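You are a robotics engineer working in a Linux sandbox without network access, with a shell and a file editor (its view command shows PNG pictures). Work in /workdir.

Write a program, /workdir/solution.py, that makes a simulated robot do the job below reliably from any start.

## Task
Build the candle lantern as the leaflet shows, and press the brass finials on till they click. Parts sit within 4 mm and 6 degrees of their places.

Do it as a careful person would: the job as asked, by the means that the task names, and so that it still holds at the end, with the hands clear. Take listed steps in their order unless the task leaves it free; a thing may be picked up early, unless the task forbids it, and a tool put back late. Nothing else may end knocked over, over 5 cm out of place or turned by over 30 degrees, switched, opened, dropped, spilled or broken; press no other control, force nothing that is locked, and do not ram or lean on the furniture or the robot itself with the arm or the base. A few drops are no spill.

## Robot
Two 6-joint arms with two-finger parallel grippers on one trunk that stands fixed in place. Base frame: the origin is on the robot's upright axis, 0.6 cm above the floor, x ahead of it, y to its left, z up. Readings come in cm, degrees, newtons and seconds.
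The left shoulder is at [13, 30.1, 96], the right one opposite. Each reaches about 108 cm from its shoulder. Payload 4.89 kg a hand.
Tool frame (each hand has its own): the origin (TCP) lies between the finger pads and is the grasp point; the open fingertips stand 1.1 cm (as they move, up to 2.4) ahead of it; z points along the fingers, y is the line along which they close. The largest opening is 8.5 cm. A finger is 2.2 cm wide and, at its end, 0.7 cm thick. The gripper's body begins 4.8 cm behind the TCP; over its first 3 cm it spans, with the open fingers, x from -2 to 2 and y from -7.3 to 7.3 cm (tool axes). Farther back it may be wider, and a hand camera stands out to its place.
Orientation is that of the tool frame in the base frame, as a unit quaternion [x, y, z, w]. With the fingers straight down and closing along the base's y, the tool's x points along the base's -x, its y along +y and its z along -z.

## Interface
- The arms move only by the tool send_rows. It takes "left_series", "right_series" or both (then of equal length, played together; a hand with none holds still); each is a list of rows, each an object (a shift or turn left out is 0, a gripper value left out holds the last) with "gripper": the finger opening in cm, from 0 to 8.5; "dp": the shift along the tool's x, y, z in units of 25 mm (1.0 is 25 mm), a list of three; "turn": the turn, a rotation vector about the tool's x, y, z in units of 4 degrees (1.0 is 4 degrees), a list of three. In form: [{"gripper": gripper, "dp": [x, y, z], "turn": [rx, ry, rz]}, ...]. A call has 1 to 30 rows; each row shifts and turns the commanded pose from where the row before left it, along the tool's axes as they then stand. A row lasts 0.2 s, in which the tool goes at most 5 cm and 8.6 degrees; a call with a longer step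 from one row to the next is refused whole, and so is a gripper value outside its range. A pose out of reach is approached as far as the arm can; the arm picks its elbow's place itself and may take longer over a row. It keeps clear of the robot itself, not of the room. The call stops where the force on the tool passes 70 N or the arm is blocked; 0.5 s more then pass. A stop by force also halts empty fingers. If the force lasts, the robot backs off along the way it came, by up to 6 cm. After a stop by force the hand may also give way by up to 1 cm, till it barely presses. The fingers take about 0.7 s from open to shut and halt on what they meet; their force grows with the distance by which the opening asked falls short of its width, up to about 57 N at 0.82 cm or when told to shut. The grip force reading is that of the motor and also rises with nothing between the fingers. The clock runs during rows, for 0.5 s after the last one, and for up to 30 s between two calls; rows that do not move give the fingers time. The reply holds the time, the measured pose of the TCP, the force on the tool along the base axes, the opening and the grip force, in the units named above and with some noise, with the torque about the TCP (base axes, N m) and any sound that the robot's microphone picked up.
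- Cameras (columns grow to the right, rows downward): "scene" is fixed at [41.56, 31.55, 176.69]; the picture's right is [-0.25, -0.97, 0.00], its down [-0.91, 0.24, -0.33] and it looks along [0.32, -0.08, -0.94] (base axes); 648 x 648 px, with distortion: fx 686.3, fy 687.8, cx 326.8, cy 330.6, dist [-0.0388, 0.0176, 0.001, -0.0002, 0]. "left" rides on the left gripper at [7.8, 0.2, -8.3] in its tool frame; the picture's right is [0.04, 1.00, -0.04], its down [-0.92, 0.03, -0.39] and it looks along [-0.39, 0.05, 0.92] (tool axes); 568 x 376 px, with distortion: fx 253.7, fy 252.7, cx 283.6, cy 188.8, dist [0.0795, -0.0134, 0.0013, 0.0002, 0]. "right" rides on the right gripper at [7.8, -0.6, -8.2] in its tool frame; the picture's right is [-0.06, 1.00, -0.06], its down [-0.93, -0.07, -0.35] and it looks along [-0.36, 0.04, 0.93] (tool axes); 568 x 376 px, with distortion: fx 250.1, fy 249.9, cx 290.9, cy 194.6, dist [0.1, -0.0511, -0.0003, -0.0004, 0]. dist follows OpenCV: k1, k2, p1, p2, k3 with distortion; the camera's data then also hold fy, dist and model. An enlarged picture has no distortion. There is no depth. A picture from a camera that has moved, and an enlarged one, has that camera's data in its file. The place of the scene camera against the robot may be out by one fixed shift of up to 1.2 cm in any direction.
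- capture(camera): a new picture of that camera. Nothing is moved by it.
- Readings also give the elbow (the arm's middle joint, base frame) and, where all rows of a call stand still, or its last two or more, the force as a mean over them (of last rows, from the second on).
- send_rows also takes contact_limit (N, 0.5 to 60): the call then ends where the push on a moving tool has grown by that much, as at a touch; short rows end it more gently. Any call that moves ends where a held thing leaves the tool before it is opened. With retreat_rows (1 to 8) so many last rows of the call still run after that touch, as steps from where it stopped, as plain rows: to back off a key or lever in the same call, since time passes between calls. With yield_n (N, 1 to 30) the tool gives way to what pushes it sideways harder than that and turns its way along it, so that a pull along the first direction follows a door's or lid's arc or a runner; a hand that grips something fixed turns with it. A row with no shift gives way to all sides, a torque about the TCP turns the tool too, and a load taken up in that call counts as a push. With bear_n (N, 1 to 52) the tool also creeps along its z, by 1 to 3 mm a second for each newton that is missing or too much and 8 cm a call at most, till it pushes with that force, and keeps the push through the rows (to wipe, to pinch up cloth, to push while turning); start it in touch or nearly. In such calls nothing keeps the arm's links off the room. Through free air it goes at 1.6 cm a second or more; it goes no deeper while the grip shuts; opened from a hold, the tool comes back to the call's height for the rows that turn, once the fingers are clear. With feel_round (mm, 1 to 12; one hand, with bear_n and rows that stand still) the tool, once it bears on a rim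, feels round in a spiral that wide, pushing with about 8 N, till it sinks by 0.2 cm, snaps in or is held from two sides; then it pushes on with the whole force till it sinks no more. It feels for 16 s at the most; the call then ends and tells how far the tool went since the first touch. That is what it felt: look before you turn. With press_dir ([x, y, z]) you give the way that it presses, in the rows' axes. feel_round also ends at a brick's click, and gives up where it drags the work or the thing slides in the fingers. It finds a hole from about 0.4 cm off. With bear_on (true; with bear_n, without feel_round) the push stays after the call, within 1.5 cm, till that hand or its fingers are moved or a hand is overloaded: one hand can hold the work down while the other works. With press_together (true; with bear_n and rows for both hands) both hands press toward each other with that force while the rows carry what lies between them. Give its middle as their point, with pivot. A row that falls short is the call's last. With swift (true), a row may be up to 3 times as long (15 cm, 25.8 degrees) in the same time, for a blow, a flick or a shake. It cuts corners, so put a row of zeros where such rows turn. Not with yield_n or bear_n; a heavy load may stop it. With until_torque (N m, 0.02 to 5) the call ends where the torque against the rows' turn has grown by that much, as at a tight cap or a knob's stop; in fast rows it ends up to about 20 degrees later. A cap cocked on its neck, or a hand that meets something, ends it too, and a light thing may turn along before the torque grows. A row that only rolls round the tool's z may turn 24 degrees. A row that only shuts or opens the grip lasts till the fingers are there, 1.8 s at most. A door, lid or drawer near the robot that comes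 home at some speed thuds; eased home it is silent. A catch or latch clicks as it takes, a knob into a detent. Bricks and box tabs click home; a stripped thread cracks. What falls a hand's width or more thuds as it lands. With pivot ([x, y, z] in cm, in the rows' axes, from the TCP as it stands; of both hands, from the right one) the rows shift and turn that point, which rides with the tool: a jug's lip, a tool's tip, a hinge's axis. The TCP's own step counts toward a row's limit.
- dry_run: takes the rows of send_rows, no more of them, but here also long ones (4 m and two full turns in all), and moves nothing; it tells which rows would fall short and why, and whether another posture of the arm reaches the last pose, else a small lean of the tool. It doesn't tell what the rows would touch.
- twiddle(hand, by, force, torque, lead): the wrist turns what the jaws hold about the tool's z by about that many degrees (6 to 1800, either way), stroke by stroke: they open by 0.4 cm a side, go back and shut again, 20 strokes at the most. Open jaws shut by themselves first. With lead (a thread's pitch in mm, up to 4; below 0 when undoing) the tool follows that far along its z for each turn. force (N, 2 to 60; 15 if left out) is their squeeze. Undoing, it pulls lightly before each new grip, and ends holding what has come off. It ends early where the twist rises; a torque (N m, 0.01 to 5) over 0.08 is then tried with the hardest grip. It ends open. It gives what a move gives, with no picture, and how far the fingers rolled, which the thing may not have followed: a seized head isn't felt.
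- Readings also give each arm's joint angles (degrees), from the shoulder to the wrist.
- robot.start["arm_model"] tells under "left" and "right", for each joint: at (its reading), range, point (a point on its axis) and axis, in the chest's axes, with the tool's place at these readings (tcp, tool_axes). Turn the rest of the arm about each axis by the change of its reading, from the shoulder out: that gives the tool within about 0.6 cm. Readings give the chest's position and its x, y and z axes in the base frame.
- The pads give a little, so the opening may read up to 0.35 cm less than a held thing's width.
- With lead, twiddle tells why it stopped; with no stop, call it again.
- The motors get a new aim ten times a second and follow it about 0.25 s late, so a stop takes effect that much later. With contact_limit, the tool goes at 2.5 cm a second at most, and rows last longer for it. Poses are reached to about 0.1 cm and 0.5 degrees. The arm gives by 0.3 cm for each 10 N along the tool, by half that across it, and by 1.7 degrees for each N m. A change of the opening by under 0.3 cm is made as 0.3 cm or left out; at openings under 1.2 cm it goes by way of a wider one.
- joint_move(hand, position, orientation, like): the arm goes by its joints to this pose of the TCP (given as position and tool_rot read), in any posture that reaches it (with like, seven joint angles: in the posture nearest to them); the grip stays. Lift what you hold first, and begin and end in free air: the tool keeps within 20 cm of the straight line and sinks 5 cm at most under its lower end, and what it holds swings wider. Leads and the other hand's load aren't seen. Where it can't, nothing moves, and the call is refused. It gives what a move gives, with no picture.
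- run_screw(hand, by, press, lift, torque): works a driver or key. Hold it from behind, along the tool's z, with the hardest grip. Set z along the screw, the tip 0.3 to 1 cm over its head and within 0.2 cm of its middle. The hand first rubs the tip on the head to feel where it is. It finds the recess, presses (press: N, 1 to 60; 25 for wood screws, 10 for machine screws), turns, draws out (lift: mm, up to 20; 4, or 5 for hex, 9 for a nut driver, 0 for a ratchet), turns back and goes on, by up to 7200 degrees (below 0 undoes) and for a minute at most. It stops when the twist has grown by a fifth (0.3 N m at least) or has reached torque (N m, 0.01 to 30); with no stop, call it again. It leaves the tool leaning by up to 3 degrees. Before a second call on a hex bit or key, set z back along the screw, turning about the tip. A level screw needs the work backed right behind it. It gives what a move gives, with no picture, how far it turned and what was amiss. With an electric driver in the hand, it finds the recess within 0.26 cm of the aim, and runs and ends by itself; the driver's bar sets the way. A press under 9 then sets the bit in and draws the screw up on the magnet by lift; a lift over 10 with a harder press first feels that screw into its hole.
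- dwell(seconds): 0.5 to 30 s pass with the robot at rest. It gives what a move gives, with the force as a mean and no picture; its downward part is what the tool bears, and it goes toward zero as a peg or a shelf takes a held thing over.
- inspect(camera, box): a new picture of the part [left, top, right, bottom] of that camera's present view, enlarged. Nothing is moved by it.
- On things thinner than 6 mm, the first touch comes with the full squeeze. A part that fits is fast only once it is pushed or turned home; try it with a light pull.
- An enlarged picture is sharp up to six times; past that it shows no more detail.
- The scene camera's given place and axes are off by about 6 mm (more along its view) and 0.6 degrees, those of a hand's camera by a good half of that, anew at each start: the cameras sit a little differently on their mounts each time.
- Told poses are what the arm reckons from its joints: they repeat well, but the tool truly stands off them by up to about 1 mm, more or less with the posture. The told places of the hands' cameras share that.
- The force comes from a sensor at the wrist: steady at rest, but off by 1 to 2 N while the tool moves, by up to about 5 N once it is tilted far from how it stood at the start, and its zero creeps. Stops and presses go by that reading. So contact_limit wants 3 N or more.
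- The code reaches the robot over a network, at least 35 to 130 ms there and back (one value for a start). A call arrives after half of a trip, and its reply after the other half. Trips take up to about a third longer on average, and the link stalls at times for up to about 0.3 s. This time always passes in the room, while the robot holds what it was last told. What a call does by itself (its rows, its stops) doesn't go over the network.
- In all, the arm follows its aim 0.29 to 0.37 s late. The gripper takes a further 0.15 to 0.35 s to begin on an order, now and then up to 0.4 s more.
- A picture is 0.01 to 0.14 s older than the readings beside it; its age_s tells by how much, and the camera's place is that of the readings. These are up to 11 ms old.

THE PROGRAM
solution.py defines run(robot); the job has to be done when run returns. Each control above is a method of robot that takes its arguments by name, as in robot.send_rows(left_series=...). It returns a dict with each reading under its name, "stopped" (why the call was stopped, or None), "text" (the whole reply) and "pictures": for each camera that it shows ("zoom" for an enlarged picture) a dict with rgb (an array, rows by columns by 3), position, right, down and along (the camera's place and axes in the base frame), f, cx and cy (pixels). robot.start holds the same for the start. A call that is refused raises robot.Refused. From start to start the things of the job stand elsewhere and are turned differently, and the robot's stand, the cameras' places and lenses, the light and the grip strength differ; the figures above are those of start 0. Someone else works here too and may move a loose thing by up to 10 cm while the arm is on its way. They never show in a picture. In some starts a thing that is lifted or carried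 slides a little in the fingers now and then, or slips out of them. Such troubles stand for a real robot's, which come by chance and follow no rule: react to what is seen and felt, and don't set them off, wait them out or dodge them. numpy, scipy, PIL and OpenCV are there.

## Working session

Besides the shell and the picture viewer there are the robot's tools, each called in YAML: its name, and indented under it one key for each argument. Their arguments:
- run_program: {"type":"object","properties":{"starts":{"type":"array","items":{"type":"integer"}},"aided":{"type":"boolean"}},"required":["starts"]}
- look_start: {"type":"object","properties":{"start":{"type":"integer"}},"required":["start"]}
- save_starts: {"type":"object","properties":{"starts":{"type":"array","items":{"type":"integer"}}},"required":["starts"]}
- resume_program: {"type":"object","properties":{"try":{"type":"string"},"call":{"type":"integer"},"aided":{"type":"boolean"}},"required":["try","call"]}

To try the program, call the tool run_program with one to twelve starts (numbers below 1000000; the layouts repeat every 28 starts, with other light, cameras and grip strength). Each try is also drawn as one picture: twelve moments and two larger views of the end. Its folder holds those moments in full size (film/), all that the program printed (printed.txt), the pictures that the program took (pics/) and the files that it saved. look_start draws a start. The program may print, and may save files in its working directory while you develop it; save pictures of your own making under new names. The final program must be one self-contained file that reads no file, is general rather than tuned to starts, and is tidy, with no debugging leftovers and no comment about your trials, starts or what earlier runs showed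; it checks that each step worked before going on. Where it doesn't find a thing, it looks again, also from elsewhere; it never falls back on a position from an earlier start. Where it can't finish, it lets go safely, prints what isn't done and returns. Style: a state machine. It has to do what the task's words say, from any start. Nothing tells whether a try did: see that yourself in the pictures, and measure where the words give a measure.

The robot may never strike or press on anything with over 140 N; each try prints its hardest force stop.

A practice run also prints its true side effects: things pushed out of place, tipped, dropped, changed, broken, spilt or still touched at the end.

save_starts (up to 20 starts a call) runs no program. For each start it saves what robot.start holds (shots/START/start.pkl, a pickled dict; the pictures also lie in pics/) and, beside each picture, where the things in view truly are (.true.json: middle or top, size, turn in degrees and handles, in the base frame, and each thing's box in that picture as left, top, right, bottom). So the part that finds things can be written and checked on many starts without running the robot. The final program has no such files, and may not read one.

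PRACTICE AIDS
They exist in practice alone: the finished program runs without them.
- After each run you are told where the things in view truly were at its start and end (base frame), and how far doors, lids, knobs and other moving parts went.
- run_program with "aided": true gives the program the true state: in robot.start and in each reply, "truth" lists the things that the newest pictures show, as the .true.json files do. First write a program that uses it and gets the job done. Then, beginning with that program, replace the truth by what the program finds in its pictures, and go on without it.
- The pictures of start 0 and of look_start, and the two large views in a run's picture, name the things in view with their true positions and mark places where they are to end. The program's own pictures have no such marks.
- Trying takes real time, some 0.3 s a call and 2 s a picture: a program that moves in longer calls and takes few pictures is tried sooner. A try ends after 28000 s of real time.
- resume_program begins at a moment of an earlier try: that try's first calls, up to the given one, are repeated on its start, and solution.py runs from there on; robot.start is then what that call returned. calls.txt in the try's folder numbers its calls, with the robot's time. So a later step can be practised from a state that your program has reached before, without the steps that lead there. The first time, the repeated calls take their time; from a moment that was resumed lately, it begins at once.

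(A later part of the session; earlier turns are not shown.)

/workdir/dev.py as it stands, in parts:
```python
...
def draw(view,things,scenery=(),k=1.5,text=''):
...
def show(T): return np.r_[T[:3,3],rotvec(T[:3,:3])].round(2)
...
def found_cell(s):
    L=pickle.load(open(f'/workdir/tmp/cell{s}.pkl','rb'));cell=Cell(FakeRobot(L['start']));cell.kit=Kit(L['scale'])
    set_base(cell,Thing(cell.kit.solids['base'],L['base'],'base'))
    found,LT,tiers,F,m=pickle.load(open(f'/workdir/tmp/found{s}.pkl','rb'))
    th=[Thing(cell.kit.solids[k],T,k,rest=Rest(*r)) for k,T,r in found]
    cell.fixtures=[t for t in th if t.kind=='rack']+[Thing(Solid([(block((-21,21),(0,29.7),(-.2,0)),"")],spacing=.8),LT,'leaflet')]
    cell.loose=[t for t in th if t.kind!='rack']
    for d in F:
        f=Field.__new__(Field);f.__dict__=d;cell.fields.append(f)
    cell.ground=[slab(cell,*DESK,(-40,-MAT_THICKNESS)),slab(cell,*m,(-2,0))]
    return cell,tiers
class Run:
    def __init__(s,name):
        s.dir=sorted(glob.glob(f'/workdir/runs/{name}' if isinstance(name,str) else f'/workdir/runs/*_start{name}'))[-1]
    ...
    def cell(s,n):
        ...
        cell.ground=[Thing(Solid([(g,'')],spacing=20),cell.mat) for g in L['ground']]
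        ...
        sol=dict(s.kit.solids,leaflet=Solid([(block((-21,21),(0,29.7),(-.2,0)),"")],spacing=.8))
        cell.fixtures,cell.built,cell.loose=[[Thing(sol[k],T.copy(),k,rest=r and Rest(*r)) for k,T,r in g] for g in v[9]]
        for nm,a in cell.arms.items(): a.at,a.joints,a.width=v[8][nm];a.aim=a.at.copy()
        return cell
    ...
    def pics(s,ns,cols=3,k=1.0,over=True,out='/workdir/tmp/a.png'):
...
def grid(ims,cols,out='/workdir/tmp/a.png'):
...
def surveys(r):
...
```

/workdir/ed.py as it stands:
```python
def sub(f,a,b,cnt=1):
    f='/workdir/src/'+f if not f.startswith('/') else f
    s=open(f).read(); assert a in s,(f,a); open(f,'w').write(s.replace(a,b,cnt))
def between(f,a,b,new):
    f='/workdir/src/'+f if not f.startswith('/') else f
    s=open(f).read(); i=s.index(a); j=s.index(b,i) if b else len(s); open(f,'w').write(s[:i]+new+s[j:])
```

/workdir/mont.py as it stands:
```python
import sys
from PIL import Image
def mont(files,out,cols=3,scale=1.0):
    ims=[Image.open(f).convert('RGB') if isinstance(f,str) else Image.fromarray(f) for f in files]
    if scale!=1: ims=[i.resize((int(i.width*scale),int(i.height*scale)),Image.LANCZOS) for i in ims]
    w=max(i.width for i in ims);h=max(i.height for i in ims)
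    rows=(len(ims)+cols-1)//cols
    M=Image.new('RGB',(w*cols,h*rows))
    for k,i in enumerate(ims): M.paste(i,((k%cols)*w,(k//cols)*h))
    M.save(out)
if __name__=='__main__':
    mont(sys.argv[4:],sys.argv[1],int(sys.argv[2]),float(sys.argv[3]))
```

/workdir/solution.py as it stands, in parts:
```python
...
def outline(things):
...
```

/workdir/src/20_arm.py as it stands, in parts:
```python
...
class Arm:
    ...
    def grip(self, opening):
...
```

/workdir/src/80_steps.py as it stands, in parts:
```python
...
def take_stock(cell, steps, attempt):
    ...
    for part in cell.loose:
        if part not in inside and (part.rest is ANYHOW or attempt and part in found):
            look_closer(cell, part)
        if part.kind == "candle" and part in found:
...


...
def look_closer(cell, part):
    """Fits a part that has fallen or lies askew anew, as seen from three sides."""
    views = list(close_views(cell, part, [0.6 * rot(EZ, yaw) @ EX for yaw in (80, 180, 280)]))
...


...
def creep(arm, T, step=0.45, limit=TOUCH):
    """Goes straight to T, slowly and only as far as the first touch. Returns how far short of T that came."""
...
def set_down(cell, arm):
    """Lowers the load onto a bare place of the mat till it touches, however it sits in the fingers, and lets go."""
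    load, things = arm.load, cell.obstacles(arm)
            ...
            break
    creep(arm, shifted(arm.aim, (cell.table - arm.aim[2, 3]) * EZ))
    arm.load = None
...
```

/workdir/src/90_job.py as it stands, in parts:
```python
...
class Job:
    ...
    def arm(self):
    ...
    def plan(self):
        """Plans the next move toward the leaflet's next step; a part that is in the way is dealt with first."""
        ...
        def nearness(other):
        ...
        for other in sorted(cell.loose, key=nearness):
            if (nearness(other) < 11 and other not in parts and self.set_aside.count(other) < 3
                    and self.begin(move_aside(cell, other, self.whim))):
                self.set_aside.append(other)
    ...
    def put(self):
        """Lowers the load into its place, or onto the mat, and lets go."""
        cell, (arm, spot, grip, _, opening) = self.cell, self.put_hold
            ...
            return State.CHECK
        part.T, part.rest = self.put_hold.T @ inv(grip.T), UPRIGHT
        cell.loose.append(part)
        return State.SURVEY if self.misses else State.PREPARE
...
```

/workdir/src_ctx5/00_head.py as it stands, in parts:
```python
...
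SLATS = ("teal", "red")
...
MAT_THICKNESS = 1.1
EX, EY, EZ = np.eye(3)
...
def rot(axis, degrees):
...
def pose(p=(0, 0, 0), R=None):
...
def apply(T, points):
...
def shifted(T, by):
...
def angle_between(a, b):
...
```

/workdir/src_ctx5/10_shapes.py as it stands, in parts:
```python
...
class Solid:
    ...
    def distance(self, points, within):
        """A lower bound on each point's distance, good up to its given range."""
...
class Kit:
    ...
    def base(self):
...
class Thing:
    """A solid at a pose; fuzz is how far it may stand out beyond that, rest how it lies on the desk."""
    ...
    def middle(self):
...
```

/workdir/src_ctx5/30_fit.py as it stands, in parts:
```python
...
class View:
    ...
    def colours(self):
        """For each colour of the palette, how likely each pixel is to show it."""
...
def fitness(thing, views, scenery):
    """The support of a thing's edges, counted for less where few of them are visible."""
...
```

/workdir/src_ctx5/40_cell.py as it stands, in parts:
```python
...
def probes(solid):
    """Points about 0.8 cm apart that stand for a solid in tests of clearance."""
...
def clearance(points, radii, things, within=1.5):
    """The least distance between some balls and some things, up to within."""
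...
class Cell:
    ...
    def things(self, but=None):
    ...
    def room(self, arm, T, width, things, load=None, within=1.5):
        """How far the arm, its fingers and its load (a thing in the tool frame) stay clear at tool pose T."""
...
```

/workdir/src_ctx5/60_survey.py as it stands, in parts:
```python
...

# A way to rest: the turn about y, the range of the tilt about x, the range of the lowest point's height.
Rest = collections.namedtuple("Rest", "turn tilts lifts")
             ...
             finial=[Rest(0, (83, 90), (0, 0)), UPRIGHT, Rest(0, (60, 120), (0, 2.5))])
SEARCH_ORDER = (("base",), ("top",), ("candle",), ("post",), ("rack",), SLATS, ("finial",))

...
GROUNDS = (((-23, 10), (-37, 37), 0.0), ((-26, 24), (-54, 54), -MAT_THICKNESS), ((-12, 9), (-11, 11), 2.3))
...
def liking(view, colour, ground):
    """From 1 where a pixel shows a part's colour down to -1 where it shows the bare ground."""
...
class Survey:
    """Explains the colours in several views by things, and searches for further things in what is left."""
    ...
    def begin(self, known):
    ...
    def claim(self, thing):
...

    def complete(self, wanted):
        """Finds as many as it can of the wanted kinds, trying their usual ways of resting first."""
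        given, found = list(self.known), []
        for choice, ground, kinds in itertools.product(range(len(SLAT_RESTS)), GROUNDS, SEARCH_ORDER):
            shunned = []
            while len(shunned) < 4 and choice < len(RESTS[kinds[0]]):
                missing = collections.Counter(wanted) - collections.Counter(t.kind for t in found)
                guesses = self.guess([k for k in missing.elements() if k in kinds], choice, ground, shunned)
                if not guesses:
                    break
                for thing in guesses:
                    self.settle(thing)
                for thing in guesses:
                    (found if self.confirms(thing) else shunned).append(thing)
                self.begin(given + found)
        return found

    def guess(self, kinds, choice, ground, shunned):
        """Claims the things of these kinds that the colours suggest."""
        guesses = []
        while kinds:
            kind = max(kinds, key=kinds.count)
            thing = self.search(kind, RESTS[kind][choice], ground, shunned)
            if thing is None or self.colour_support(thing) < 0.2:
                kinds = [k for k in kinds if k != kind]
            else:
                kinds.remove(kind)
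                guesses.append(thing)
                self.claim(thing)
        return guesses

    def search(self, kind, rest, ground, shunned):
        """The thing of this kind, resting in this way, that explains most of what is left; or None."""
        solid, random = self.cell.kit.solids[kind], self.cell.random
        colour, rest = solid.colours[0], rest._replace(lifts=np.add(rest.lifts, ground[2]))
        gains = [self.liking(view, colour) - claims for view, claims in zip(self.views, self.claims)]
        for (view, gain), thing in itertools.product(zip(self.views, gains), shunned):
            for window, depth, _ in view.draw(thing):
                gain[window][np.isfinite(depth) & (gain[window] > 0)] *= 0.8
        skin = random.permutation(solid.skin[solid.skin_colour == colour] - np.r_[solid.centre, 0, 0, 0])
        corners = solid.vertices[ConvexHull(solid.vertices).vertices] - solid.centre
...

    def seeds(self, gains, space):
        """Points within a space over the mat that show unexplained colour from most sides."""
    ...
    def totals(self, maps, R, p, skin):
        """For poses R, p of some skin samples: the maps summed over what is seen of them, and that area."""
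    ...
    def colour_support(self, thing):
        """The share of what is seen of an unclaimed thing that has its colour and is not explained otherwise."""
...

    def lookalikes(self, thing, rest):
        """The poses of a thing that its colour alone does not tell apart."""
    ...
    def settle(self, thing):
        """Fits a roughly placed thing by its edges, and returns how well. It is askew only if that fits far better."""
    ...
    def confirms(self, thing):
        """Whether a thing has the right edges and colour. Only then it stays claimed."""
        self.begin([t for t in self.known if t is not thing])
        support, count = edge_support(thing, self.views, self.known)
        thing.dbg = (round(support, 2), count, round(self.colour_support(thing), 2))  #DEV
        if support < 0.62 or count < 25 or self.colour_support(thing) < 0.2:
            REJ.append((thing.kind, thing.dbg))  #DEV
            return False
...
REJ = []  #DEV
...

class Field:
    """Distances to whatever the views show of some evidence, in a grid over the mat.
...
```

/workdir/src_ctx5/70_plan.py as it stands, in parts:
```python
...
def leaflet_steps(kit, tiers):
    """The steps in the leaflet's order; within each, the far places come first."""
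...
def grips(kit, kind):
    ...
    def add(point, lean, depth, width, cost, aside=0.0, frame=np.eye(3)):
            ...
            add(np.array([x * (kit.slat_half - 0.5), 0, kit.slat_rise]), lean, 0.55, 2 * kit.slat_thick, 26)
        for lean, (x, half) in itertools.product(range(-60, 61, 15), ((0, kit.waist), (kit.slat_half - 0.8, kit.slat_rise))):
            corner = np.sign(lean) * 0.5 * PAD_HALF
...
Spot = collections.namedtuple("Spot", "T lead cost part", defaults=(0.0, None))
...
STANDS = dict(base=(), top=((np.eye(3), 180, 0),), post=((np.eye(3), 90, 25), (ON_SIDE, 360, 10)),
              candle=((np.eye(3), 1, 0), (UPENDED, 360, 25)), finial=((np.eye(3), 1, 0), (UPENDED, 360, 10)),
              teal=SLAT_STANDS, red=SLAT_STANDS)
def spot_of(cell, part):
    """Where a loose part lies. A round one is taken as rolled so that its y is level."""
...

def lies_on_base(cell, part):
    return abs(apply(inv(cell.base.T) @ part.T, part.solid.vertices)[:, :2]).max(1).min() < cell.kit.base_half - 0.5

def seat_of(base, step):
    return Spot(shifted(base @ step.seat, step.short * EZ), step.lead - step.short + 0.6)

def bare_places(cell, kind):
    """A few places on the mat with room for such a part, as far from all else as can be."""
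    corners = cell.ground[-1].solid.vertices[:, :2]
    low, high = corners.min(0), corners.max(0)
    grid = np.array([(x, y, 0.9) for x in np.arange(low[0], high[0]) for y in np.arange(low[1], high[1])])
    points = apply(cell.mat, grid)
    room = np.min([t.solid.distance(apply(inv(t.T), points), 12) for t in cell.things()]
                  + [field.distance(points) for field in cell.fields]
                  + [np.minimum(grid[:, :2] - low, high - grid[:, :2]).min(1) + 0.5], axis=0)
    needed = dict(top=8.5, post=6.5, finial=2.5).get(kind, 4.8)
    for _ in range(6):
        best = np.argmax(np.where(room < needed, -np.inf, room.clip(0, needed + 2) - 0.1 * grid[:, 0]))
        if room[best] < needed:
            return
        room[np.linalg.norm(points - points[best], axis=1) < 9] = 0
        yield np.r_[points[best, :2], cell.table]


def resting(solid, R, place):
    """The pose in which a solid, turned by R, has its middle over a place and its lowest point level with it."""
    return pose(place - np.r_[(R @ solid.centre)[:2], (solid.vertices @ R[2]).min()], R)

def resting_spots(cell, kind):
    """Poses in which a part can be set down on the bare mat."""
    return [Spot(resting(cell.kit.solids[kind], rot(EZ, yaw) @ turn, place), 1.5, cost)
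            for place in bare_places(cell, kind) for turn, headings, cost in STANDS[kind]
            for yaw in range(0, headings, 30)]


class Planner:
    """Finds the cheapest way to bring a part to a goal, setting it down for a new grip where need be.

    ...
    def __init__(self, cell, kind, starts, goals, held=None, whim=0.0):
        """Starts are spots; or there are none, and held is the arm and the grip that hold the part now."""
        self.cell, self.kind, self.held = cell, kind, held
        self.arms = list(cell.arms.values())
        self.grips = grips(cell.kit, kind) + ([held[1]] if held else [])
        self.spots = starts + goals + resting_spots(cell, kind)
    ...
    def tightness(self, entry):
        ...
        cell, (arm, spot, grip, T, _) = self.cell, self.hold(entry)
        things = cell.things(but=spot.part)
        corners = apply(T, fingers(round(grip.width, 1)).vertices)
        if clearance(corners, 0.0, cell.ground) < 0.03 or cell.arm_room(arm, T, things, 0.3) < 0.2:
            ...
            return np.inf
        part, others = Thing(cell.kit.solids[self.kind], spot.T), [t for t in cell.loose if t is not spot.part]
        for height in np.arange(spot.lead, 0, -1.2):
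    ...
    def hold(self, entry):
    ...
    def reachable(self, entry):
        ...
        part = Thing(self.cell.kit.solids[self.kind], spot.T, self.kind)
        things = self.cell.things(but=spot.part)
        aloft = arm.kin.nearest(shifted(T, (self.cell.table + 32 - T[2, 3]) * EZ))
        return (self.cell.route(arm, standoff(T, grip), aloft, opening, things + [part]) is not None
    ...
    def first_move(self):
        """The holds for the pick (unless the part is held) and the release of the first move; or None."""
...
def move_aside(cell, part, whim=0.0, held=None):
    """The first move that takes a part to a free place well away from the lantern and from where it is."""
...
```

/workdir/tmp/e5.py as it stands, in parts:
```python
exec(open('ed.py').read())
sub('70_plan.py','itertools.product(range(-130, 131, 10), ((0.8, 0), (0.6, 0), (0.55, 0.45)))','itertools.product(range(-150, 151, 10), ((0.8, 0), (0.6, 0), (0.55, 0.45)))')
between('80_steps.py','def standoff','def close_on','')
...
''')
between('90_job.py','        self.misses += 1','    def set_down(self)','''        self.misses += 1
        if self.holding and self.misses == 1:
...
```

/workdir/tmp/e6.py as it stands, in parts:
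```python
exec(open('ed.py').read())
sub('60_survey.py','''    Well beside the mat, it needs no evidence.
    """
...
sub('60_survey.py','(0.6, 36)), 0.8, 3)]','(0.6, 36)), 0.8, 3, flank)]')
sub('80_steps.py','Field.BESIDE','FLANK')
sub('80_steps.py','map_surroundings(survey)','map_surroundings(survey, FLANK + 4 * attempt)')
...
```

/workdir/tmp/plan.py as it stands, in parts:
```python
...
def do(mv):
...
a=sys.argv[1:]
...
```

View /workdir/tmp/a.png

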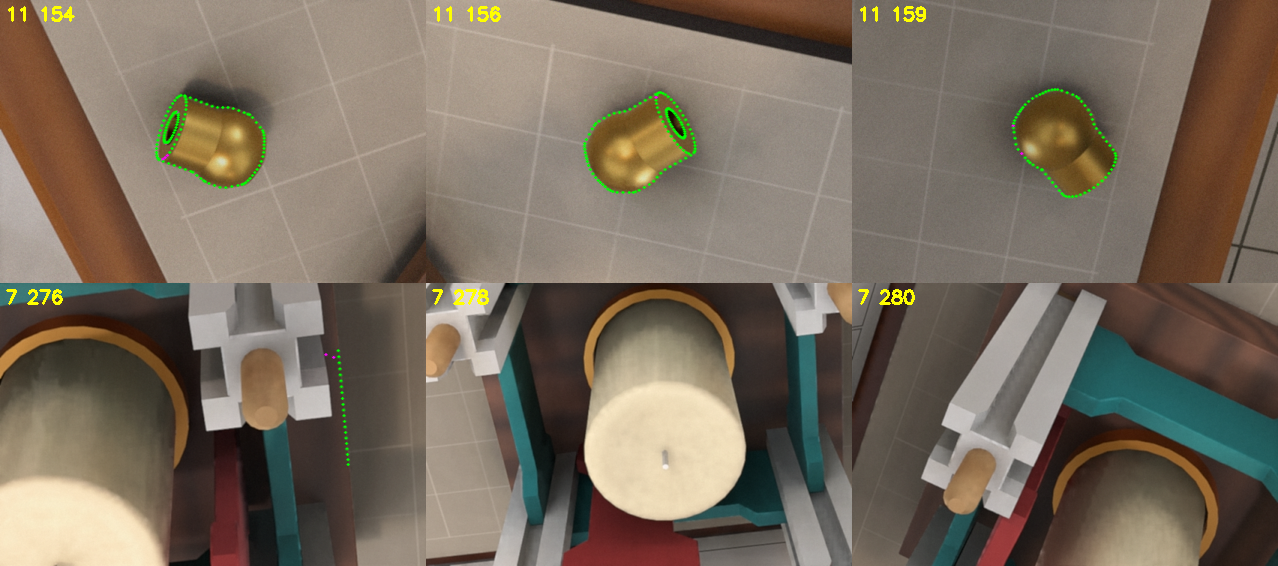

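```bash
cd /workdir && python3 - <<'E'
exec(open('ed.py').read())
between('60_survey.py','# A way to rest:','SEARCH_ORDER =','''# A way to rest: the ranges of the turn about y, of the tilt about x that follows it, and of the lowest point's height.
Rest = collections.namedtuple("Rest", "turns tilts lifts", defaults=((0, 0),) * 3)
UPRIGHT, LYING, ANYHOW = Rest(), Rest(tilts=(90, 90)), Rest((-90, 90), (0, 130), (-MAT_THICKNESS, 14))
SLAT_RESTS = [UPRIGHT, Rest(tilts=(35, 90), lifts=(0, 2.2)), Rest(tilts=(0, 40), lifts=(0, 1)),
              Rest((90, 90), (0, 90), (0, 1))]
RESTS = dict(base=[UPRIGHT], rack=[UPRIGHT], teal=SLAT_RESTS, red=SLAT_RESTS,
             top=[Rest(lifts=(0, 1)), Rest(tilts=(-25, 25), lifts=(0, 1)), Rest(tilts=(-140, 140))],
             candle=[UPRIGHT, LYING, Rest(tilts=(0, 90), lifts=(0, 3.2))],
             post=[Rest(lifts=(0.3, 0.5)), LYING, UPRIGHT, Rest(tilts=(30, 130), lifts=(0, 2.5))],
             finial=[Rest(tilts=(83, 90)), UPRIGHT, Rest(tilts=(60, 120), lifts=(0, 2.5))])
''')
between('60_survey.py','    def complete(self, wanted):','    def seeds(self','''    def complete(self, wanted):
        """Finds as many as it can of the wanted kinds, trying their usual ways of resting first."""
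        given, found = list(self.known), []
        searches = [(kinds, RESTS[kinds[0]][choice], ground)
                    for choice, ground, kinds in itertools.product(range(len(SLAT_RESTS)), GROUNDS, SEARCH_ORDER)
                    if choice < len(RESTS[kinds[0]])]
        searches += [(kinds, ANYHOW, ground) for ground, kinds in itertools.product(GROUNDS[:0:-1], SEARCH_ORDER)
                     if len(RESTS[kinds[0]]) > 1]
        for kinds, rest, (*area, height) in searches:
            shunned = []
            if rest is not ANYHOW:
                rest = rest._replace(lifts=np.add(rest.lifts, height))
            while len(shunned) < 4:
                missing = collections.Counter(wanted) - collections.Counter(t.kind for t in found)
                guesses = self.guess([k for k in missing.elements() if k in kinds], rest, area, shunned)
                if not guesses:
                    break
                for thing in guesses:
                    self.settle(thing)
                for thing in guesses:
                    (found if self.confirms(thing) else shunned).append(thing)
                self.begin(given + found)
        return found

    def guess(self, kinds, rest, area, shunned):
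        """Claims the things of these kinds that the colours suggest."""
        guesses = []
        while kinds:
            kind = max(kinds, key=kinds.count)
            thing = self.search(kind, rest, area, shunned)
            if thing is None or self.colour_support(thing) < 0.2:
                kinds = [k for k in kinds if k != kind]
            else:
                kinds.remove(kind)
                guesses.append(thing)
                self.claim(thing)
        return guesses

    def search(self, kind, rest, area, shunned):
        """The thing of this kind, resting in this way, that explains most of what is left; or None."""
        solid, random = self.cell.kit.solids[kind], self.cell.random
        colour = solid.colours[0]
        gains = [self.liking(view, colour) - claims for view, claims in zip(self.views, self.claims)]
        for (view, gain), thing in itertools.product(zip(self.views, gains), shunned):
            for window, depth, _ in view.draw(thing):
                gain[window][np.isfinite(depth) & (gain[window] > 0)] *= 0.8
        skin = random.permutation(solid.skin[solid.skin_colour == colour] - np.r_[solid.centre, 0, 0, 0])
        corners = solid.vertices[ConvexHull(solid.vertices).vertices] - solid.centre

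        def poses(tries):
            """Turns and middles for rows of x, y, lift, heading, tilt and turn."""
            R = Rotation.from_euler("ZXY", tries[:, 3:], degrees=True).as_matrix()
            return R, tries[:, :3] + np.outer(self.cell.table - (R[:, 2] @ corners.T).min(1), EZ)

        low, high = np.array([(-1e3, 1e3), (-1e3, 1e3), rest.lifts, (-1e3, 1e3), rest.tilts, rest.turns]).T
        tries = random.uniform(low, high, (6000 if rest is ANYHOW else 2000, 6))
        R, middles = poses(tries)
        tallest = np.ptp(R[:, 2] @ corners.T, axis=1).max()
        seeds = self.seeds(gains, np.array([*area, np.add(rest.lifts, (0, tallest))]))
        if len(seeds) < 5:
            return None
        spots = np.einsum("nij,nj->ni", R, random.choice(skin, len(tries))[:, :3])
        tries[:, :3] += random.choice(seeds, len(tries)) - 0.7 * spots - middles
        strides = np.array([1, 1, 0.7, 60 / solid.radius, 25, 25])
        for size in np.geomspace(0.9, 0.05, 32 if rest is ANYHOW else 16):
            tries = tries.clip(low, high)
            gain, _ = self.totals(gains, *poses(tries), skin[:round(36 / size ** 0.6)])
            elite = tries[np.argsort(-gain)[:round(6 + 40 * size)]]
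            steps = random.normal(size=(220, 6)) * strides * size * random.choice([0.3, 1], (220, 6))
            better, worse = elite[np.sort(random.integers(len(elite), size=(2, 80)), 0)]
            steps[:80] = 0.2 * steps[:80] + better - worse
            steps[:, 3] += 180 * (random.random(220) < 0.08)
            tries = np.vstack([elite, random.choice(elite, 220) + steps])
        (R,), (p,) = poses(tries[:1])
        return Thing(solid, pose(p - R @ solid.centre, R), kind, rest=rest)

''')
sub('60_survey.py','''        if support < 0.62 or count < 25 or self.colour_support(thing) < 0.2:
''','''        sunk = -clearance(apply(thing.T, probes(thing.solid)), 0.0, [t for t in self.known if t in self.cell.built])
        thing.dbg += (round(sunk, 2),)  #DEV
        if support < 0.62 or count < 25 or self.colour_support(thing) < (0.2 if support < 0.8 else 0) or sunk > 0.45:
''')
sub('60_survey.py','''        """Whether a thing has the right edges and colour. Only then it stays claimed."""''','''        """Whether a thing has the right edges and colour, and room to be there. Only then it stays claimed."""''')
sub('/workdir/dev.py','rest=r and Rest(*r))','rest=r and fixrest(r))')
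sub('/workdir/dev.py','rest=Rest(*r))','rest=fixrest(r))')
sub('/workdir/dev.py','class Run:','''def fixrest(r):
    if r[2][1]>10: return ANYHOW
    return Rest((r[0],r[0]) if np.isscalar(r[0]) else r[0],r[1],r[2])
class Run:''')
E
cat > tmp/fallen.py <<'E'
from dev import *
ims=[]
for arg in sys.argv[1:]:
    name,kind,lo,hi=arg.split(':')
    r=Run(name)
    for b,c,views in surveys(r):
        if not int(lo)<=b<=int(hi): continue
        c.loose=[t for t in c.loose if not (t.kind==kind and lies_on_base(c,t))]
        t0=time.time();s=Survey(c,views,c.things());f=s.complete([kind])
        print(name,b,round(time.time()-t0),[(t.middle.round(1),t.rest is ANYHOW,t.dbg) for t in f],len(REJ),[x[1] for x in REJ if x[1][0]>.6][:4]);REJ.clear()
E
./py tmp/fallen.py 021_start7:red:260:400 021_start11:candle:120:250
```

```text
021_start7 274 49 [(array([85.6, 30. , 83.6]), False, (0.75, 690, 0.58, 0.16))] 25 [(0.62, 309, 0.56, 0.56), (0.72, 130, 0.15, 1.14), (0.62, 327, 0.44, 1.95), (0.61, 271, 0.44, 2.33)]
021_start7 302 3 [(array([89.1, 31.9, 79.5]), True, (0.88, 130, 0.1, 0.13))] 0 []
021_start7 329 33 [(array([85.6, 30. , 83.8]), False, (0.79, 635, 0.73, 0.04))] 20 [(0.67, 99, 0.47, 1.18), (0.66, 412, 0.64, 1.0)]
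021_start7 348 46 [(array([85.6, 30. , 83.6]), False, (0.83, 625, 0.7, 0.13))] 29 [(0.61, 184, 0.44, 0.17), (0.76, 171, 0.44, 1.15), (0.73, 436, 0.63, 0.99)]
021_start7 373 46 [(array([85.6, 30. , 83.9]), False, (0.72, 827, 0.26, -0.17))] 24 [(0.82, 253, -0.19, 0.66), (0.93, 71, 0.77, 1.17), (0.98, 69, 0.78, 1.18), (0.97, 50, 0.77, 1.14)]
021_start7 394 43 [(array([85.7, 30. , 83.6]), False, (0.78, 645, 0.43, 0.2))] 28 [(0.64, 133, 0.42, 1.22), (0.69, 160, 0.07, 0.45)]
021_start11 128 3 [] 0 []
021_start11 152 3 [] 0 []
021_start11 179 4 [(array([83.5, 35.8, 83.6]), True, (0.83, 652, 0.12, 0.44))] 1 []
021_start11 198 3 [] 0 []
021_start11 218 3 [(array([83.6, 35.9, 83.7]), True, (0.89, 692, 0.15, 0.43))] 0 []
021_start11 241 3 [(array([83.6, 35.9, 83.5]), False, (0.9, 685, 0.23, 0.44))] 0 []
```

```bash
cd /workdir && python3 - <<'E'
exec(open('ed.py').read())
between('60_survey.py','''        thing.dbg = (round(support, 2), count''','''            REJ.append''','''        sunk = thing.kind in SLATS and clearance(apply(thing.T, probes(thing.solid)), 0.0, self.cell.built) < -0.4
        thing.dbg = (round(support, 2), count, round(self.colour_support(thing), 2), sunk)  #DEV
        if support < 0.62 or count < 25 or sunk or not self.coloured(thing, support):
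''')
sub('60_survey.py','''            if thing is None or self.colour_support(thing) < 0.2:''','''            if thing is None or not self.coloured(thing):''')
sub('60_survey.py','''    def lookalikes(self''','''    def coloured(self, thing, support=1.0):
        """Whether a thing shows its colour. Wax in the shade looks like the mat, so clear edges may make up for it."""
        return self.colour_support(thing) >= (-0.05 if thing.kind == "candle" and support > 0.78 else 0.2)

    def lookalikes(self''')
sub('70_plan.py','''        for lean, (x, half) in itertools.product(range(-60, 61, 15)''','''        for lean, z, depth in itertools.product(range(54, 127, 18), (-1, 0, 1), (1.3, 0.7)):
            add(np.array([kit.slat_half, 0, z]), lean, depth, 2 * kit.slat_thick, 50 - 15 * depth)
        for lean, (x, half) in itertools.product(range(-60, 61, 15)''')
E
cat >> tmp/fallen.py <<'E'
        if f:
            c.loose+=f;pickle.dump((f[0].T,tuple(f[0].rest)),open(f'tmp/fall_{name}_{b}.pkl','wb'))
            steps=leaflet_steps(c.kit,('teal','red'))[len(c.built)-1:]
            p=Planner(c,kind,[spot_of(c,f[0])],[seat_of(c.base.T,steps[0])]);m=p.first_move()
            print('   lead',p.spots[0].lead,'way',m and [(round(angle_between(p.hold(e).T[:3,2],-EZ)),p.hold(e).grip.cost) for e in p.way],len(p.tested),'aside',move_aside(c,f[0]) is not None)
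E
./py tmp/fallen.py 021_start7:red:300:350 021_start11:candle:120:250
```

```text
021_start7 302 63 [] 38 [(0.88, 130, 0.1, False), (0.82, 166, 0.06, False), (0.88, 78, 0.71, True), (0.78, 79, 0.3, True)]
021_start7 329 30 [(array([85.6, 30. , 83.8]), False, (0.79, 635, 0.73, False))] 20 [(0.67, 99, 0.47, True), (0.66, 412, 0.64, True)]
   lead 9.9 way [(36, 39.5), (54, 39.5), (0, 3.0), (0, 3.0)] 429 aside True
021_start7 348 44 [(array([85.6, 30. , 83.6]), False, (0.83, 625, 0.7, False))] 29 [(0.61, 184, 0.44, False), (0.76, 171, 0.44, True), (0.73, 436, 0.63, True)]
   lead 9.9 way [(36, 39.5), (54, 39.5), (0, 3.0), (0, 3.0)] 393 aside True
021_start11 128 18 [(array([83.4, 35.7, 83.7]), False, (0.83, 629, 0.03, False))] 20 []
   lead 1.7 way None 466 aside True
021_start11 152 12 [(array([83.5, 35.8, 83.6]), False, (0.91, 646, 0.11, False))] 12 []
   lead 1.7 way None 489 aside True
021_start11 179 9 [(array([83.5, 35.7, 83.6]), True, (0.84, 658, 0.11, False))] 9 []
   lead 1.7 way None 475 aside True
021_start11 198 22 [(array([83.6, 35.8, 83.6]), False, (0.84, 626, 0.03, False))] 22 []
   lead 1.7 way None 479 aside True
021_start11 218 8 [(array([83.5, 35.8, 83.6]), True, (0.89, 697, 0.13, False))] 6 []
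   lead 1.7 way None 483 aside True
021_start11 241 9 [(array([83.6, 35.9, 83.5]), True, (0.91, 681, 0.22, False))] 8 []
   lead 1.7 way None 511 aside True
```

```bash
cd /workdir && python3 - <<'E'
exec(open('ed.py').read())
sub('70_plan.py','''        self.cell, self.kind, self.held = cell, kind, held
''','''        self.cell, self.kind, self.held = cell, kind, held
        self.only = starts[0].part if len(starts) == 1 else None  # a part is never in its own way
''')
sub('70_plan.py','''        things = cell.things(but=spot.part)
''','''        things = cell.things(but=spot.part or self.only)
''')
sub('70_plan.py','''[t for t in cell.loose if t is not spot.part]''','''[t for t in cell.loose if t in things]''')
sub('70_plan.py','''        things = self.cell.things(but=spot.part)
''','''        things = self.cell.things(but=spot.part or self.only)
''')
sub('90_job.py','''            if (nearness(other) < 11 and other not in parts and self.set_aside.count(other) < 3
''','''            if (nearness(other) < 11 and (other in strays or other not in parts) and self.set_aside.count(other) < 3
''')
E
./py tmp/fallen.py 021_start11:candle:150:200; cat tmp/plan.sh tmp/det.sh; cat tmp/plan.py
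```

```text
021_start11 152 14 [(array([83.5, 35.8, 83.6]), False, (0.91, 646, 0.11, False))] 12 []
   lead 1.7 way [(11, 2.0), (0, 2.0)] 4 aside True
021_start11 179 10 [(array([83.5, 35.7, 83.6]), True, (0.84, 658, 0.11, False))] 9 []
   lead 1.7 way [(12, 2.0), (0, 2.0)] 5 aside True
021_start11 198 23 [(array([83.6, 35.8, 83.6]), False, (0.84, 626, 0.03, False))] 22 []
   lead 1.7 way [(11, 2.0), (0, 2.0)] 4 aside True
(timeout 570 ./py tmp/plan.py 0 1 2 3 4 5 6 7 8 > tmp/o1.txt & timeout 570 ./py tmp/plan.py 37 10 11 12 13 14 15 16 17 > tmp/o2.txt; wait); cat tmp/o1.txt tmp/o2.txt
./py tmp/det.py 0 1 2 3 4 5 6 7 8 > tmp/o1.txt & ./py tmp/det.py 37 10 11 12 13 14 15 16 17 57 > tmp/o2.txt; wait; cat tmp/o1.txt tmp/o2.txt | sed "s/'//g" | cut -c1-330
from dev import *
def lean(T): return round(angle_between(T[:3,2],-EZ))
def do(mv):
    a,b=mv;p=a.spot.part;p.T=b.spot.T
    return f'{a.arm.name[0].upper()}{lean(a.T)}>{lean(b.T)}'
def sim(s,verbose=False):
    cell,tiers=found_cell(s);out=[];t0=time.time();worst=0;steps=leaflet_steps(cell.kit,tiers);aside=[]
    for k in range(6):
        T,way=base_place(cell,steps)
        p=next(itertools.chain(way,hemmed_in(cell,T,steps)),None)
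        if p is not None:
            mv=move_aside(cell,p);out.append('ASIDE-'+p.kind+(do(mv) if mv else 'FAIL'))
            if not mv: break
        elif T is not cell.base.T:
            out.append('BASE%.1f/%.0f'%gap(T,cell.base.T));mv=Planner(cell,'base',[Spot(cell.base.T,0.0,part=cell.base)],[Spot(T,0.0)]).first_move();out[-1]+=do(mv) if mv else 'FAIL';cell.base.T=T
        else: break
    for step in steps:
        txt=''
        for k in range(6):
            t1=time.time()
            goal=seat_of(cell.base.T,step);parts=[p for p in cell.loose if p.kind==step.kind]
            P=Planner(cell,step.kind,[spot_of(cell,p) for p in parts],[goal]);mv=P.first_move()
            if mv is None:
                d=lambda o:min(np.linalg.norm(o.middle-p.middle) for p in parts)
                for o in sorted([o for o in cell.loose if o not in parts+aside and d(o)<11],key=d):
                    mv=move_aside(cell,o)
                    if mv: aside.append(o);txt+='(aside-'+o.kind+')';break
            worst=max(worst,time.time()-t1)
            if mv is None:
                txt+='FAIL(%s%s)'%('' if np.isfinite(P.costs[P.goals]).any() else 'goal','' if np.isfinite(P.costs[P.starts]).any() else 'start')
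                p=parts[0];break
            a,b=mv;p=a.spot.part;txt+=do(mv)
            o=cell.other(a.arm)
            if not [T for T in cell.watch_poses(o) if all(clearance(*cell.balls(a.arm,W),cell.bulk(o,T),4)>=4 for W in (a.T,b.T))]: txt+='NOPARK'
            if verbose: print(step.kind,txt,round(P.total),len(P.tested),round(time.time()-t1,1),round(a.opening-a.grip.width,1),round(b.opening-a.grip.width,1),a.arm.kin.joints(a.T).round(),a.arm.kin.joints(b.T).round())
            if b.spot is goal: break
        cell.loose.remove(p);p.T=cell.base.T@step.seat;cell.built.append(p)
        if verbose or txt.count('>')!=1 or 'A' in txt: out.append(step.kind[0]+':'+txt)
    print(s,round(time.time()-t0),round(worst),' '.join(out),flush=True)
a=sys.argv[1:]
for s in [int(x) for x in a if x!='v']: sim(s,'v' in a)
```

```bash
cd /workdir && grep -n "map_surroundings" tmp/det.py; time bash tmp/det.sh | cut -c1-200
```

```text
15:    t1=time.time();F=map_surroundings(S,99);m=measure_mat(S)
tiers [ 0.049 -0.088]
0 teal n 19 t 42 1 [-21.    9.5 -34.5  34.5] [] [] rej {candle: 2}
tiers [ 0.041 -0.077]
1 teal n 19 t 50 1 [-21.5  10.  -35.   35. ] [] [] rej {teal: 8, red: 9}
tiers [ 0.053 -0.098]
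2 teal n 19 t 37 1 [-22.  10. -36.  36.] [] [] rej {rack: 2}
tiers [ 0.052 -0.088]
3 teal n 19 t 60 1 [-21.    9.5 -34.   34. ] [] [] rej {candle: 12, rack: 1, teal: 1}
tiers [ 0.046 -0.077]
4 teal n 19 t 33 1 [-22.  10. -36.  36.] [] [] rej {}
tiers [-0.07   0.059]
5 red n 19 t 33 1 [-21.    9.5 -34.5  34.5] [] [] rej {rack: 2}
tiers [-0.062  0.056]
6 red n 19 t 37 1 [-21.    9.5 -34.   34. ] [(finial, 0.58, [8.0, 21.0, 1.0])] [] rej {}
tiers [ 0.053 -0.089]
7 teal n 19 t 37 1 [-22.  10. -36.  36.] [] [] rej {}
tiers [ 0.052 -0.086]
8 teal n 19 t 34 1 [-22.  10. -36.  36.] [] [] rej {}
tiers [ 0.046 -0.066]
37 teal n 19 t 57 1 [-22.5  10.5 -36.5  36. ] [] [] rej {post: 1}
tiers [ 0.057 -0.089]
10 teal n 19 t 39 1 [-20.5   9.5 -34.   33.5] [] [] rej {rack: 3}
tiers [-0.068  0.064]
11 red n 19 t 36 1 [-21.    9.5 -34.   34. ] [] [] rej {}
tiers [ 0.049 -0.086]
12 teal n 19 t 35 1 [-20.5   9.5 -33.5  33.5] [] [] rej {}
tiers [ 0.049 -0.095]
13 teal n 19 t 44 1 [-22.   10.  -35.5  35.5] [] [] rej {rack: 1}
tiers [ 0.058 -0.095]
14 teal n 19 t 34 1 [-21.    9.5 -34.5  34.5] [] [(candle, (0.97, 245, 0.24, False))] rej {rack: 1}
tiers [ 0.046 -0.087]
15 teal n 19 t 49 1 [-20.5   9.5 -33.5  33.5] [] [] rej {candle: 16, post: 1, rack: 1}
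tiers [ 0.038 -0.071]
16 teal n 19 t 44 1 [-21.5  10.  -35.   35. ] [(red, 0.99, [-10.0, -29.0, 2.0])] [(red, (0.65, 566, 0.4, False))] rej {}
tiers [-0.053  0.055]
17 red n 19 t 38 1 [-21.    9.5 -34.5  34.5] [] [] rej {}
tiers [ 0.046 -0.085]
57 teal n 19 t 51 1 [-21.5  10.  -35.   35. ] [(red, 55.1, [-12.0, 26.0, 2.0])] [(red, (0.64, 151, 0.64, False))] rej {rack: 2, teal: 6, red: 8}
real	7m29.902s
user	13m37.325s
sys	0m3.318s
```

```bash
cd /workdir && python3 - <<'E'
exec(open('ed.py').read())
between('60_survey.py','''    def coloured(self''','''    def lookalikes(self''','''    def coloured(self, thing, support=1.0):
        """Whether a thing shows its colour. Wax in the posts' shade hardly does, so clear edges may make up for it."""
        shaded = thing.kind == "candle" and support > 0.75 and lies_on_base(self.cell, thing)
        return self.colour_support(thing) >= (-0.1 if shaded else 0.2)

''')
s=open('src/70_plan.py').read();i=s.index('def lies_on_base');j=s.index('def seat_of');f=s[i:j];open('src/70_plan.py','w').write(s[:i]+s[j:])
sub('60_survey.py','class Field:',f+'class Field:')
sub('80_steps.py','''        if part not in inside and (part.rest is ANYHOW or attempt and part in found):
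''','''        doubtful = part.rest is ANYHOW or attempt and part in found or fitness(part, views, cell.things()) < 0.7
        if doubtful and part not in inside:
''')
sub('80_steps.py','''    """Fits a part that has fallen or lies askew anew, as seen from three sides."""''','''    """Fits a part anew, as seen from close by and from three sides."""''')
E
time bash tmp/plan.sh | tee tmp/plan_before.txt
```

```text
0 25 6 f:L12>10R20>70
1 63 7 ASIDE-finialL17>0 t:L33>60L72>18 t:R60>30L63>27 t:(aside-red)R7>0R31>60L63>27 t:(aside-red)R10>0(aside-red)L3>0R36>60R45>45L0>0 r:R30>60L63>27 r:R30>60L63>27 r:L30>60L54>36 r:L37>60R54>36
2 29 6 f:L57>30R20>20 f:R12>10L20>70
3 16 2 c:L30>60R10>10
4 16 2 t:R1>0L0>0
5 27 5 f:L43>40R20>70
6 28 8 r:R27>27L0>0 f:L1>0R20>70
7 15 3 
8 24 4 
37 28 6 BASE4.2/8L0>0 r:R0>0L0>0
10 18 2 ASIDE-finialL7>10 BASE4.2/8L0>0
11 25 6 f:L30>0L20>70
12 28 8 f:R21>20L60>30 f:FAIL(start)
13 37 6 f:L10>10R20>70 f:L12>10R20>70
14 17 3 
15 22 2 c:L31>60L0>0
16 24 4 BASE4.2/24L8>8 r:R1>0L9>9 f:R41>40L20>70
17 21 6 f:L1>0L20>70
real	4m5.457s
user	7m37.324s
sys	0m5.124s
```

```bash
cd /workdir && cat > tmp/x.py <<'E'
from dev import *
cell,tiers=found_cell(12)
rack=cell.fixtures[0]
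for f in cell.loose:
    if f.kind=='finial': print(apply(inv(cell.mat),f.middle).round(2),apply(inv(rack.T),f.middle).round(2),(rack.T[:3,:3].T@f.T[:3,2]).round(2),clearance(apply(f.T,probes(f.solid)),0.,[rack],5))
print(cell.kit.rack_long,cell.kit.rack_wide,show(inv(cell.mat)@rack.T))
r=Run(12);c=r.cell(419);rack=[t for t in c.fixtures if t.kind=='rack'][0]
for f in c.loose: print(apply(inv(c.mat),f.middle).round(2),clearance(apply(f.T,probes(f.solid)),0.,[rack],5),show(inv(c.mat)@rack.T))
ns=[n for n in r.V if 417<n<424];print(ns)
r.pics(ns[:1]+[n for n in r.V if 398<n<406][1:2],2,1.0)
E
./py tmp/x.py
```

```text
[-10.38  -2.88   0.95] [11.17 27.99  1.6 ] [-0.94 -0.33  0.01] 5.0
[-8.92 11.02  1.14] [ 9.69 14.09  1.39] [-0.   -0.04  1.  ] 5.0
[-14.09  24.98   0.94] [14.82  0.13  0.75] [ 0.09 -1.   -0.03] 5.0
[-1.65 32.64  0.78] [ 2.37 -7.49  0.43] [-0.73 -0.32  0.61] 1.2715907481747983
5.367814758454869 5.0514971030459215 [   0.73   25.17    0.12   -0.47    2.64 -179.86]
[-1.62 32.54  0.95] 0.9461060947676438 [ 0.8  25.22  0.06  1.71 -0.01  0.06]
[-22.93 -19.88  -0.18] 5.0 [ 0.8  25.22  0.06  1.71 -0.01  0.06]
[419]
```

View /workdir/tmp/a.png

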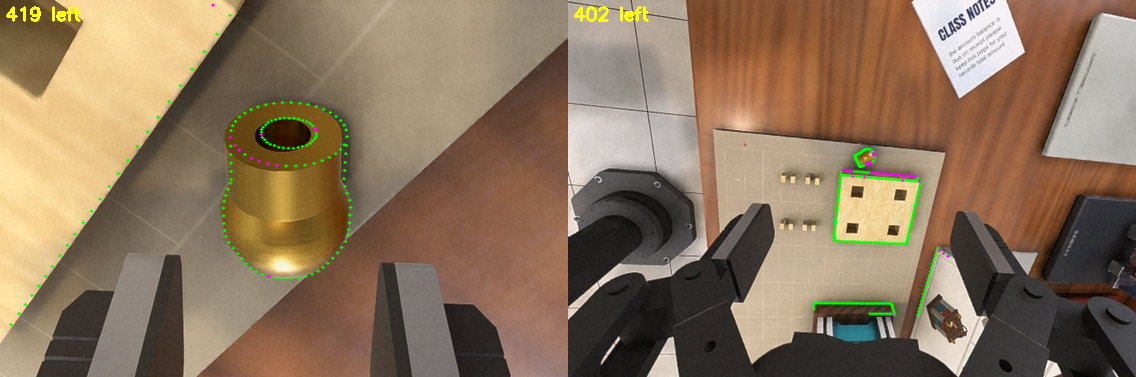

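```bash
cd /workdir && python3 - <<'E'
exec(open('ed.py').read())
sub('80_steps.py','''        doubtful = part.rest is ANYHOW or attempt and part in found or fitness(part, views, cell.things()) < 0.7
        if doubtful and part not in inside:
''','''        troublesome = attempt > 0 and part in found or attempt > 1 and part.kind == steps[0].kind
        if part not in inside and (troublesome or part.rest is ANYHOW or fitness(part, views, cell.things()) < 0.7):
''')
sub('70_plan.py','''    """A few places on the mat with room for such a part, as far from all else as can be."""''','''    """A few places on the mat with room for such a part; best those well away from all else and from the edge."""''')
sub('70_plan.py','''    for _ in range(6):
        best = np.argmax(np.where(room < needed, -np.inf, room.clip(0, needed + 2) - 0.1 * grid[:, 0]))
''','''    off_middle = abs(grid[:, 0] - low[0] - 10)
    for _ in range(7):
        best = np.argmax(np.where(room < needed, -np.inf, room.clip(0, needed + 2) - 0.3 * off_middle))
''')
sub('70_plan.py','''    """Poses in which a part can be set down on the bare mat."""
    return [Spot(resting(cell.kit.solids[kind], rot(EZ, yaw) @ turn, place), 1.5, cost)
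            for place in bare_places(cell, kind) for turn, headings, cost in STANDS[kind]
            for yaw in range(0, headings, 30)]''','''    """Poses in which a part can be set down on the bare mat."""
    return [Spot(resting(cell.kit.solids[kind], rot(EZ, yaw) @ turn, place), 1.5, cost + 2 * rank)
            for rank, place in enumerate(bare_places(cell, kind)) for turn, headings, cost in STANDS[kind]
            for yaw in range(0, headings, 30)]''')
sub('/workdir/tmp/plan.py',"a,b=mv;p=a.spot.part;txt+=do(mv)","a,b=mv;p=a.spot.part;txt+=do(mv)+('' if b.spot is goal else '@%d '%apply(inv(cell.mat),p.middle)[0])")
E
time bash tmp/plan.sh
```

```text
0 19 3 f:L12>10@-11 L20>70
1 52 5 ASIDE-finialL17>0 t:L33>60@-13 L72>18 t:R60>30@-13 L72>18 t:(aside-red)R7>0@1 L31>60@-13 L72>18 t:(aside-red)R10>0@1 FAIL(start) r:R30>60@-16 L63>27 r:R30>60@-16 L63>27 r:R31>60@-16 L63>27 r:L37>60@-13 L45>45
2 23 3 f:L57>30@-12 R20>20 f:L12>10@-12 L20>70
3 16 2 c:L30>60@-14 R10>10
4 17 2 t:R1>0@-16 L0>0
5 26 4 f:L43>40@-11 R20>70
6 29 7 r:R27>27@-14 L0>0 f:L1>0@-14 R20>70
7 15 3 
8 22 4 
37 29 7 BASE4.2/8L0>0 r:R0>0@-16 L0>0
10 23 2 ASIDE-finialL7>10 BASE4.2/8L0>0
11 20 3 f:L30>0@-10 L20>70
12 28 7 f:L21>20@-10 R60>30 f:FAIL(start)
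13 29 5 f:L10>10@-12 R20>70 f:L12>10@-12 L20>70
14 17 3 
15 22 2 c:L31>60@-14 L0>0
16 25 3 BASE4.2/24L8>8 r:R1>0@-15 L9>9 f:R41>40@-14 L20>70
17 20 5 f:L1>0@-11 L20>70
real	3m42.319s
user	7m7.342s
sys	0m5.262s
```

```bash
cd /workdir && python3 - <<'E'
exec(open('ed.py').read())
sub('/workdir/tmp/plan.py',"                p=parts[0];break","""                p=parts[0]
                if verbose:
                    for o in cell.loose: print('   ',o.kind,apply(inv(cell.mat),o.middle).round(1),round(angle_between(o.T[:3,2],EZ)),o in aside)
                    print([apply(inv(cell.mat),q).round() for q in bare_places(cell,step.kind)])
                break""")
E
./py tmp/plan.py 1 v | cut -c1-150 | sed -n 6,22p
```

```text
teal L33>60@-13  216 146 2.1 1.8 1.8 [ -2.  48.  73. 109. 120.  86.] [  25.   52.  102.  199.  135. -145.]
teal L33>60@-13 L72>18 105 105 1.2 1.8 0.7 [-12.  55. 110. 209.  25. 136.] [  2.  62.  40. 102.  72. -89.]
teal R60>30@-13  234 268 3.0 1.8 1.8 [-6. 68. 46. 98. 31. 80.] [ 34.  50.  72. 152.  92.   3.]
teal R60>30@-13 L72>18 102 103 1.1 1.8 0.7 [-12.  55. 110. 209.  25. 136.] [ 12.  50.  68. 136.  93.  10.]
teal (aside-red)R7>0@1  236 99 1.3 1.8 1.8 [ 10.  66.  35.  95.  89. 100.] [ 18.  70.  31. 101.  90. 138.]
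teal (aside-red)R7>0@1 L31>60@-13  232 190 2.0 1.8 1.8 [ 16.  68.  37. 107.  59. 107.] [ 25.  48. 103. 196. 135.  35.]
teal (aside-red)R7>0@1 L31>60@-13 L72>18 102 67 0.9 1.8 0.7 [-12.  55. 110. 209.  25. 136.] [  4.  46.  75. 139.  91.   3.]
teal (aside-red)R10>0@1  238 64 1.1 1.8 1.8 [ 10.  57.  53. 100.  88. 101.] [ 14.  67.  38. 104.  90. -76.]
    top [-12.  -15.    4.5] 0 False
    finial [-12.    9.4   1.1] 82 False
    finial [-6.1 19.8  1. ] 82 False
    finial [-20.3  21.1   1. ] 81 False
    finial [-11.5  15.    1. ] 90 False
    red [ -9.1 -28.9   2.2] 87 False
    red [-14.2  26.2   1.1] 68 False
    red [  1.5 -17.    0.3] 90 True
    teal [-12.4 -29.    1.1] 68 False
```

```bash
cd /workdir && python3 - <<'E'
exec(open('ed.py').read())
between('70_plan.py','def bare_places','def resting(','''def bare_places(cell, kind):
    """A few places with room for such a part: best amid the mat and well away from all else, last beside the mat."""
    corners = cell.ground[-1].solid.vertices[:, :2]
    low, high = corners.min(0), corners.max(0)
    grid = np.array([(x, y, 0.9) for x in np.arange(low[0], high[0]) for y in np.arange(low[1] - 7, high[1] + 7)])
    points, inward = apply(cell.mat, grid), np.minimum(grid[:, :2] - low, high - grid[:, :2])
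    beside = inward[:, 1] < 0
    room = np.min([t.solid.distance(apply(inv(t.T), points), 12) for t in cell.things()]
                  + [field.distance(points) - 2 * beside for field in cell.fields] + [abs(inward).min(1) + 0.5], axis=0)
    needed = dict(top=8.5, post=6.5, finial=2.5).get(kind, 4.8)
    drawback = 0.3 * abs(grid[:, 0] - low[0] - 10) + 8 * beside
    for _ in range(7):
        best = np.argmax(np.where(room < needed, -np.inf, room.clip(0, needed + 2) - drawback))
        if room[best] < needed:
            return
        room[np.linalg.norm(points - points[best], axis=1) < 9] = 0
        yield np.r_[points[best, :2], cell.table - MAT_THICKNESS * beside[best]]


''')
between('70_plan.py','def resting_spots','class Planner','''def resting_spots(cell, kind):
    """Poses in which a part can be set down."""
    return [Spot(resting(cell.kit.solids[kind], rot(EZ, yaw) @ turn, place), 1.5,
                 cost + 2 * rank + 60 * (place[2] < cell.table))
            for rank, place in enumerate(bare_places(cell, kind)) for turn, headings, cost in STANDS[kind]
            for yaw in range(0, headings, 30)]


''')
sub('80_steps.py','''    creep(arm, shifted(arm.aim, (cell.table - arm.aim[2, 3]) * EZ))''','''    creep(arm, shifted(arm.aim, (cell.table - MAT_THICKNESS - arm.aim[2, 3]) * EZ))''')
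sub('80_steps.py','''onto a bare place of the mat till it touches''','''onto a bare place till it touches''')
E
./py tmp/plan.py 1 57 | cut -c1-400
```

```text
1 56 5 ASIDE-finialL17>0 t:L33>60@-13 L72>18 t:R60>30@-13 L72>18 t:(aside-red)R7>0@1 L31>60@-13 L72>18 t:(aside-red)R10>0@1 (aside-red)R3>0@-11 R36>60@-13 L72>18 r:R30>60@-15 L63>27 r:R30>60@-15 L63>27 r:R30>60@-15 L63>27 r:L37>60@-13 L45>45Traceback (most recent call last):
  File "/workdir/tmp/plan.py", line 45, in <module>
    for s in [int(x) for x in a if x!='v']: sim(s,'v' in a)
                                            ~~~^^^^^^^^^^^^
  File "/workdir/tmp/plan.py", line 7, in sim
    cell,tiers=found_cell(s);out=[];t0=time.time();worst=0;steps=leaflet_steps(cell.kit,tiers);aside=[]
               ~~~~~~~~~~^^^
  File "/workdir/dev.py", line 69, in found_cell
    L=pickle.load(open(f'/workdir/tmp/cell{s}.pkl','rb'));cell=Cell(FakeRobot(L['start']));cell.kit=Kit(L['scale'])
                  ~~~~^^^^^^^^^^^^^^^^^^^^^^^^^^^^^^^^^^
FileNotFoundError: [Errno 2] No such file or directory: '/workdir/tmp/cell57.pkl'
```

```bash
cd /workdir && python3 - <<'E'
exec(open('ed.py').read())
sub('90_job.py','''        part.T, part.rest = self.put_hold.T @ inv(grip.T), UPRIGHT
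''','''        part.T = self.put_hold.T @ inv(grip.T)
        part.rest = Rest(lifts=(outline([part])[:, 2].min() - cell.table,) * 2)
''')
sub('90_job.py','''into its place, or onto the mat, and lets go''','''into its place, or onto a bare place, and lets go''')
E
cat src/*.py > solution.py
```

```text
(no output)
```

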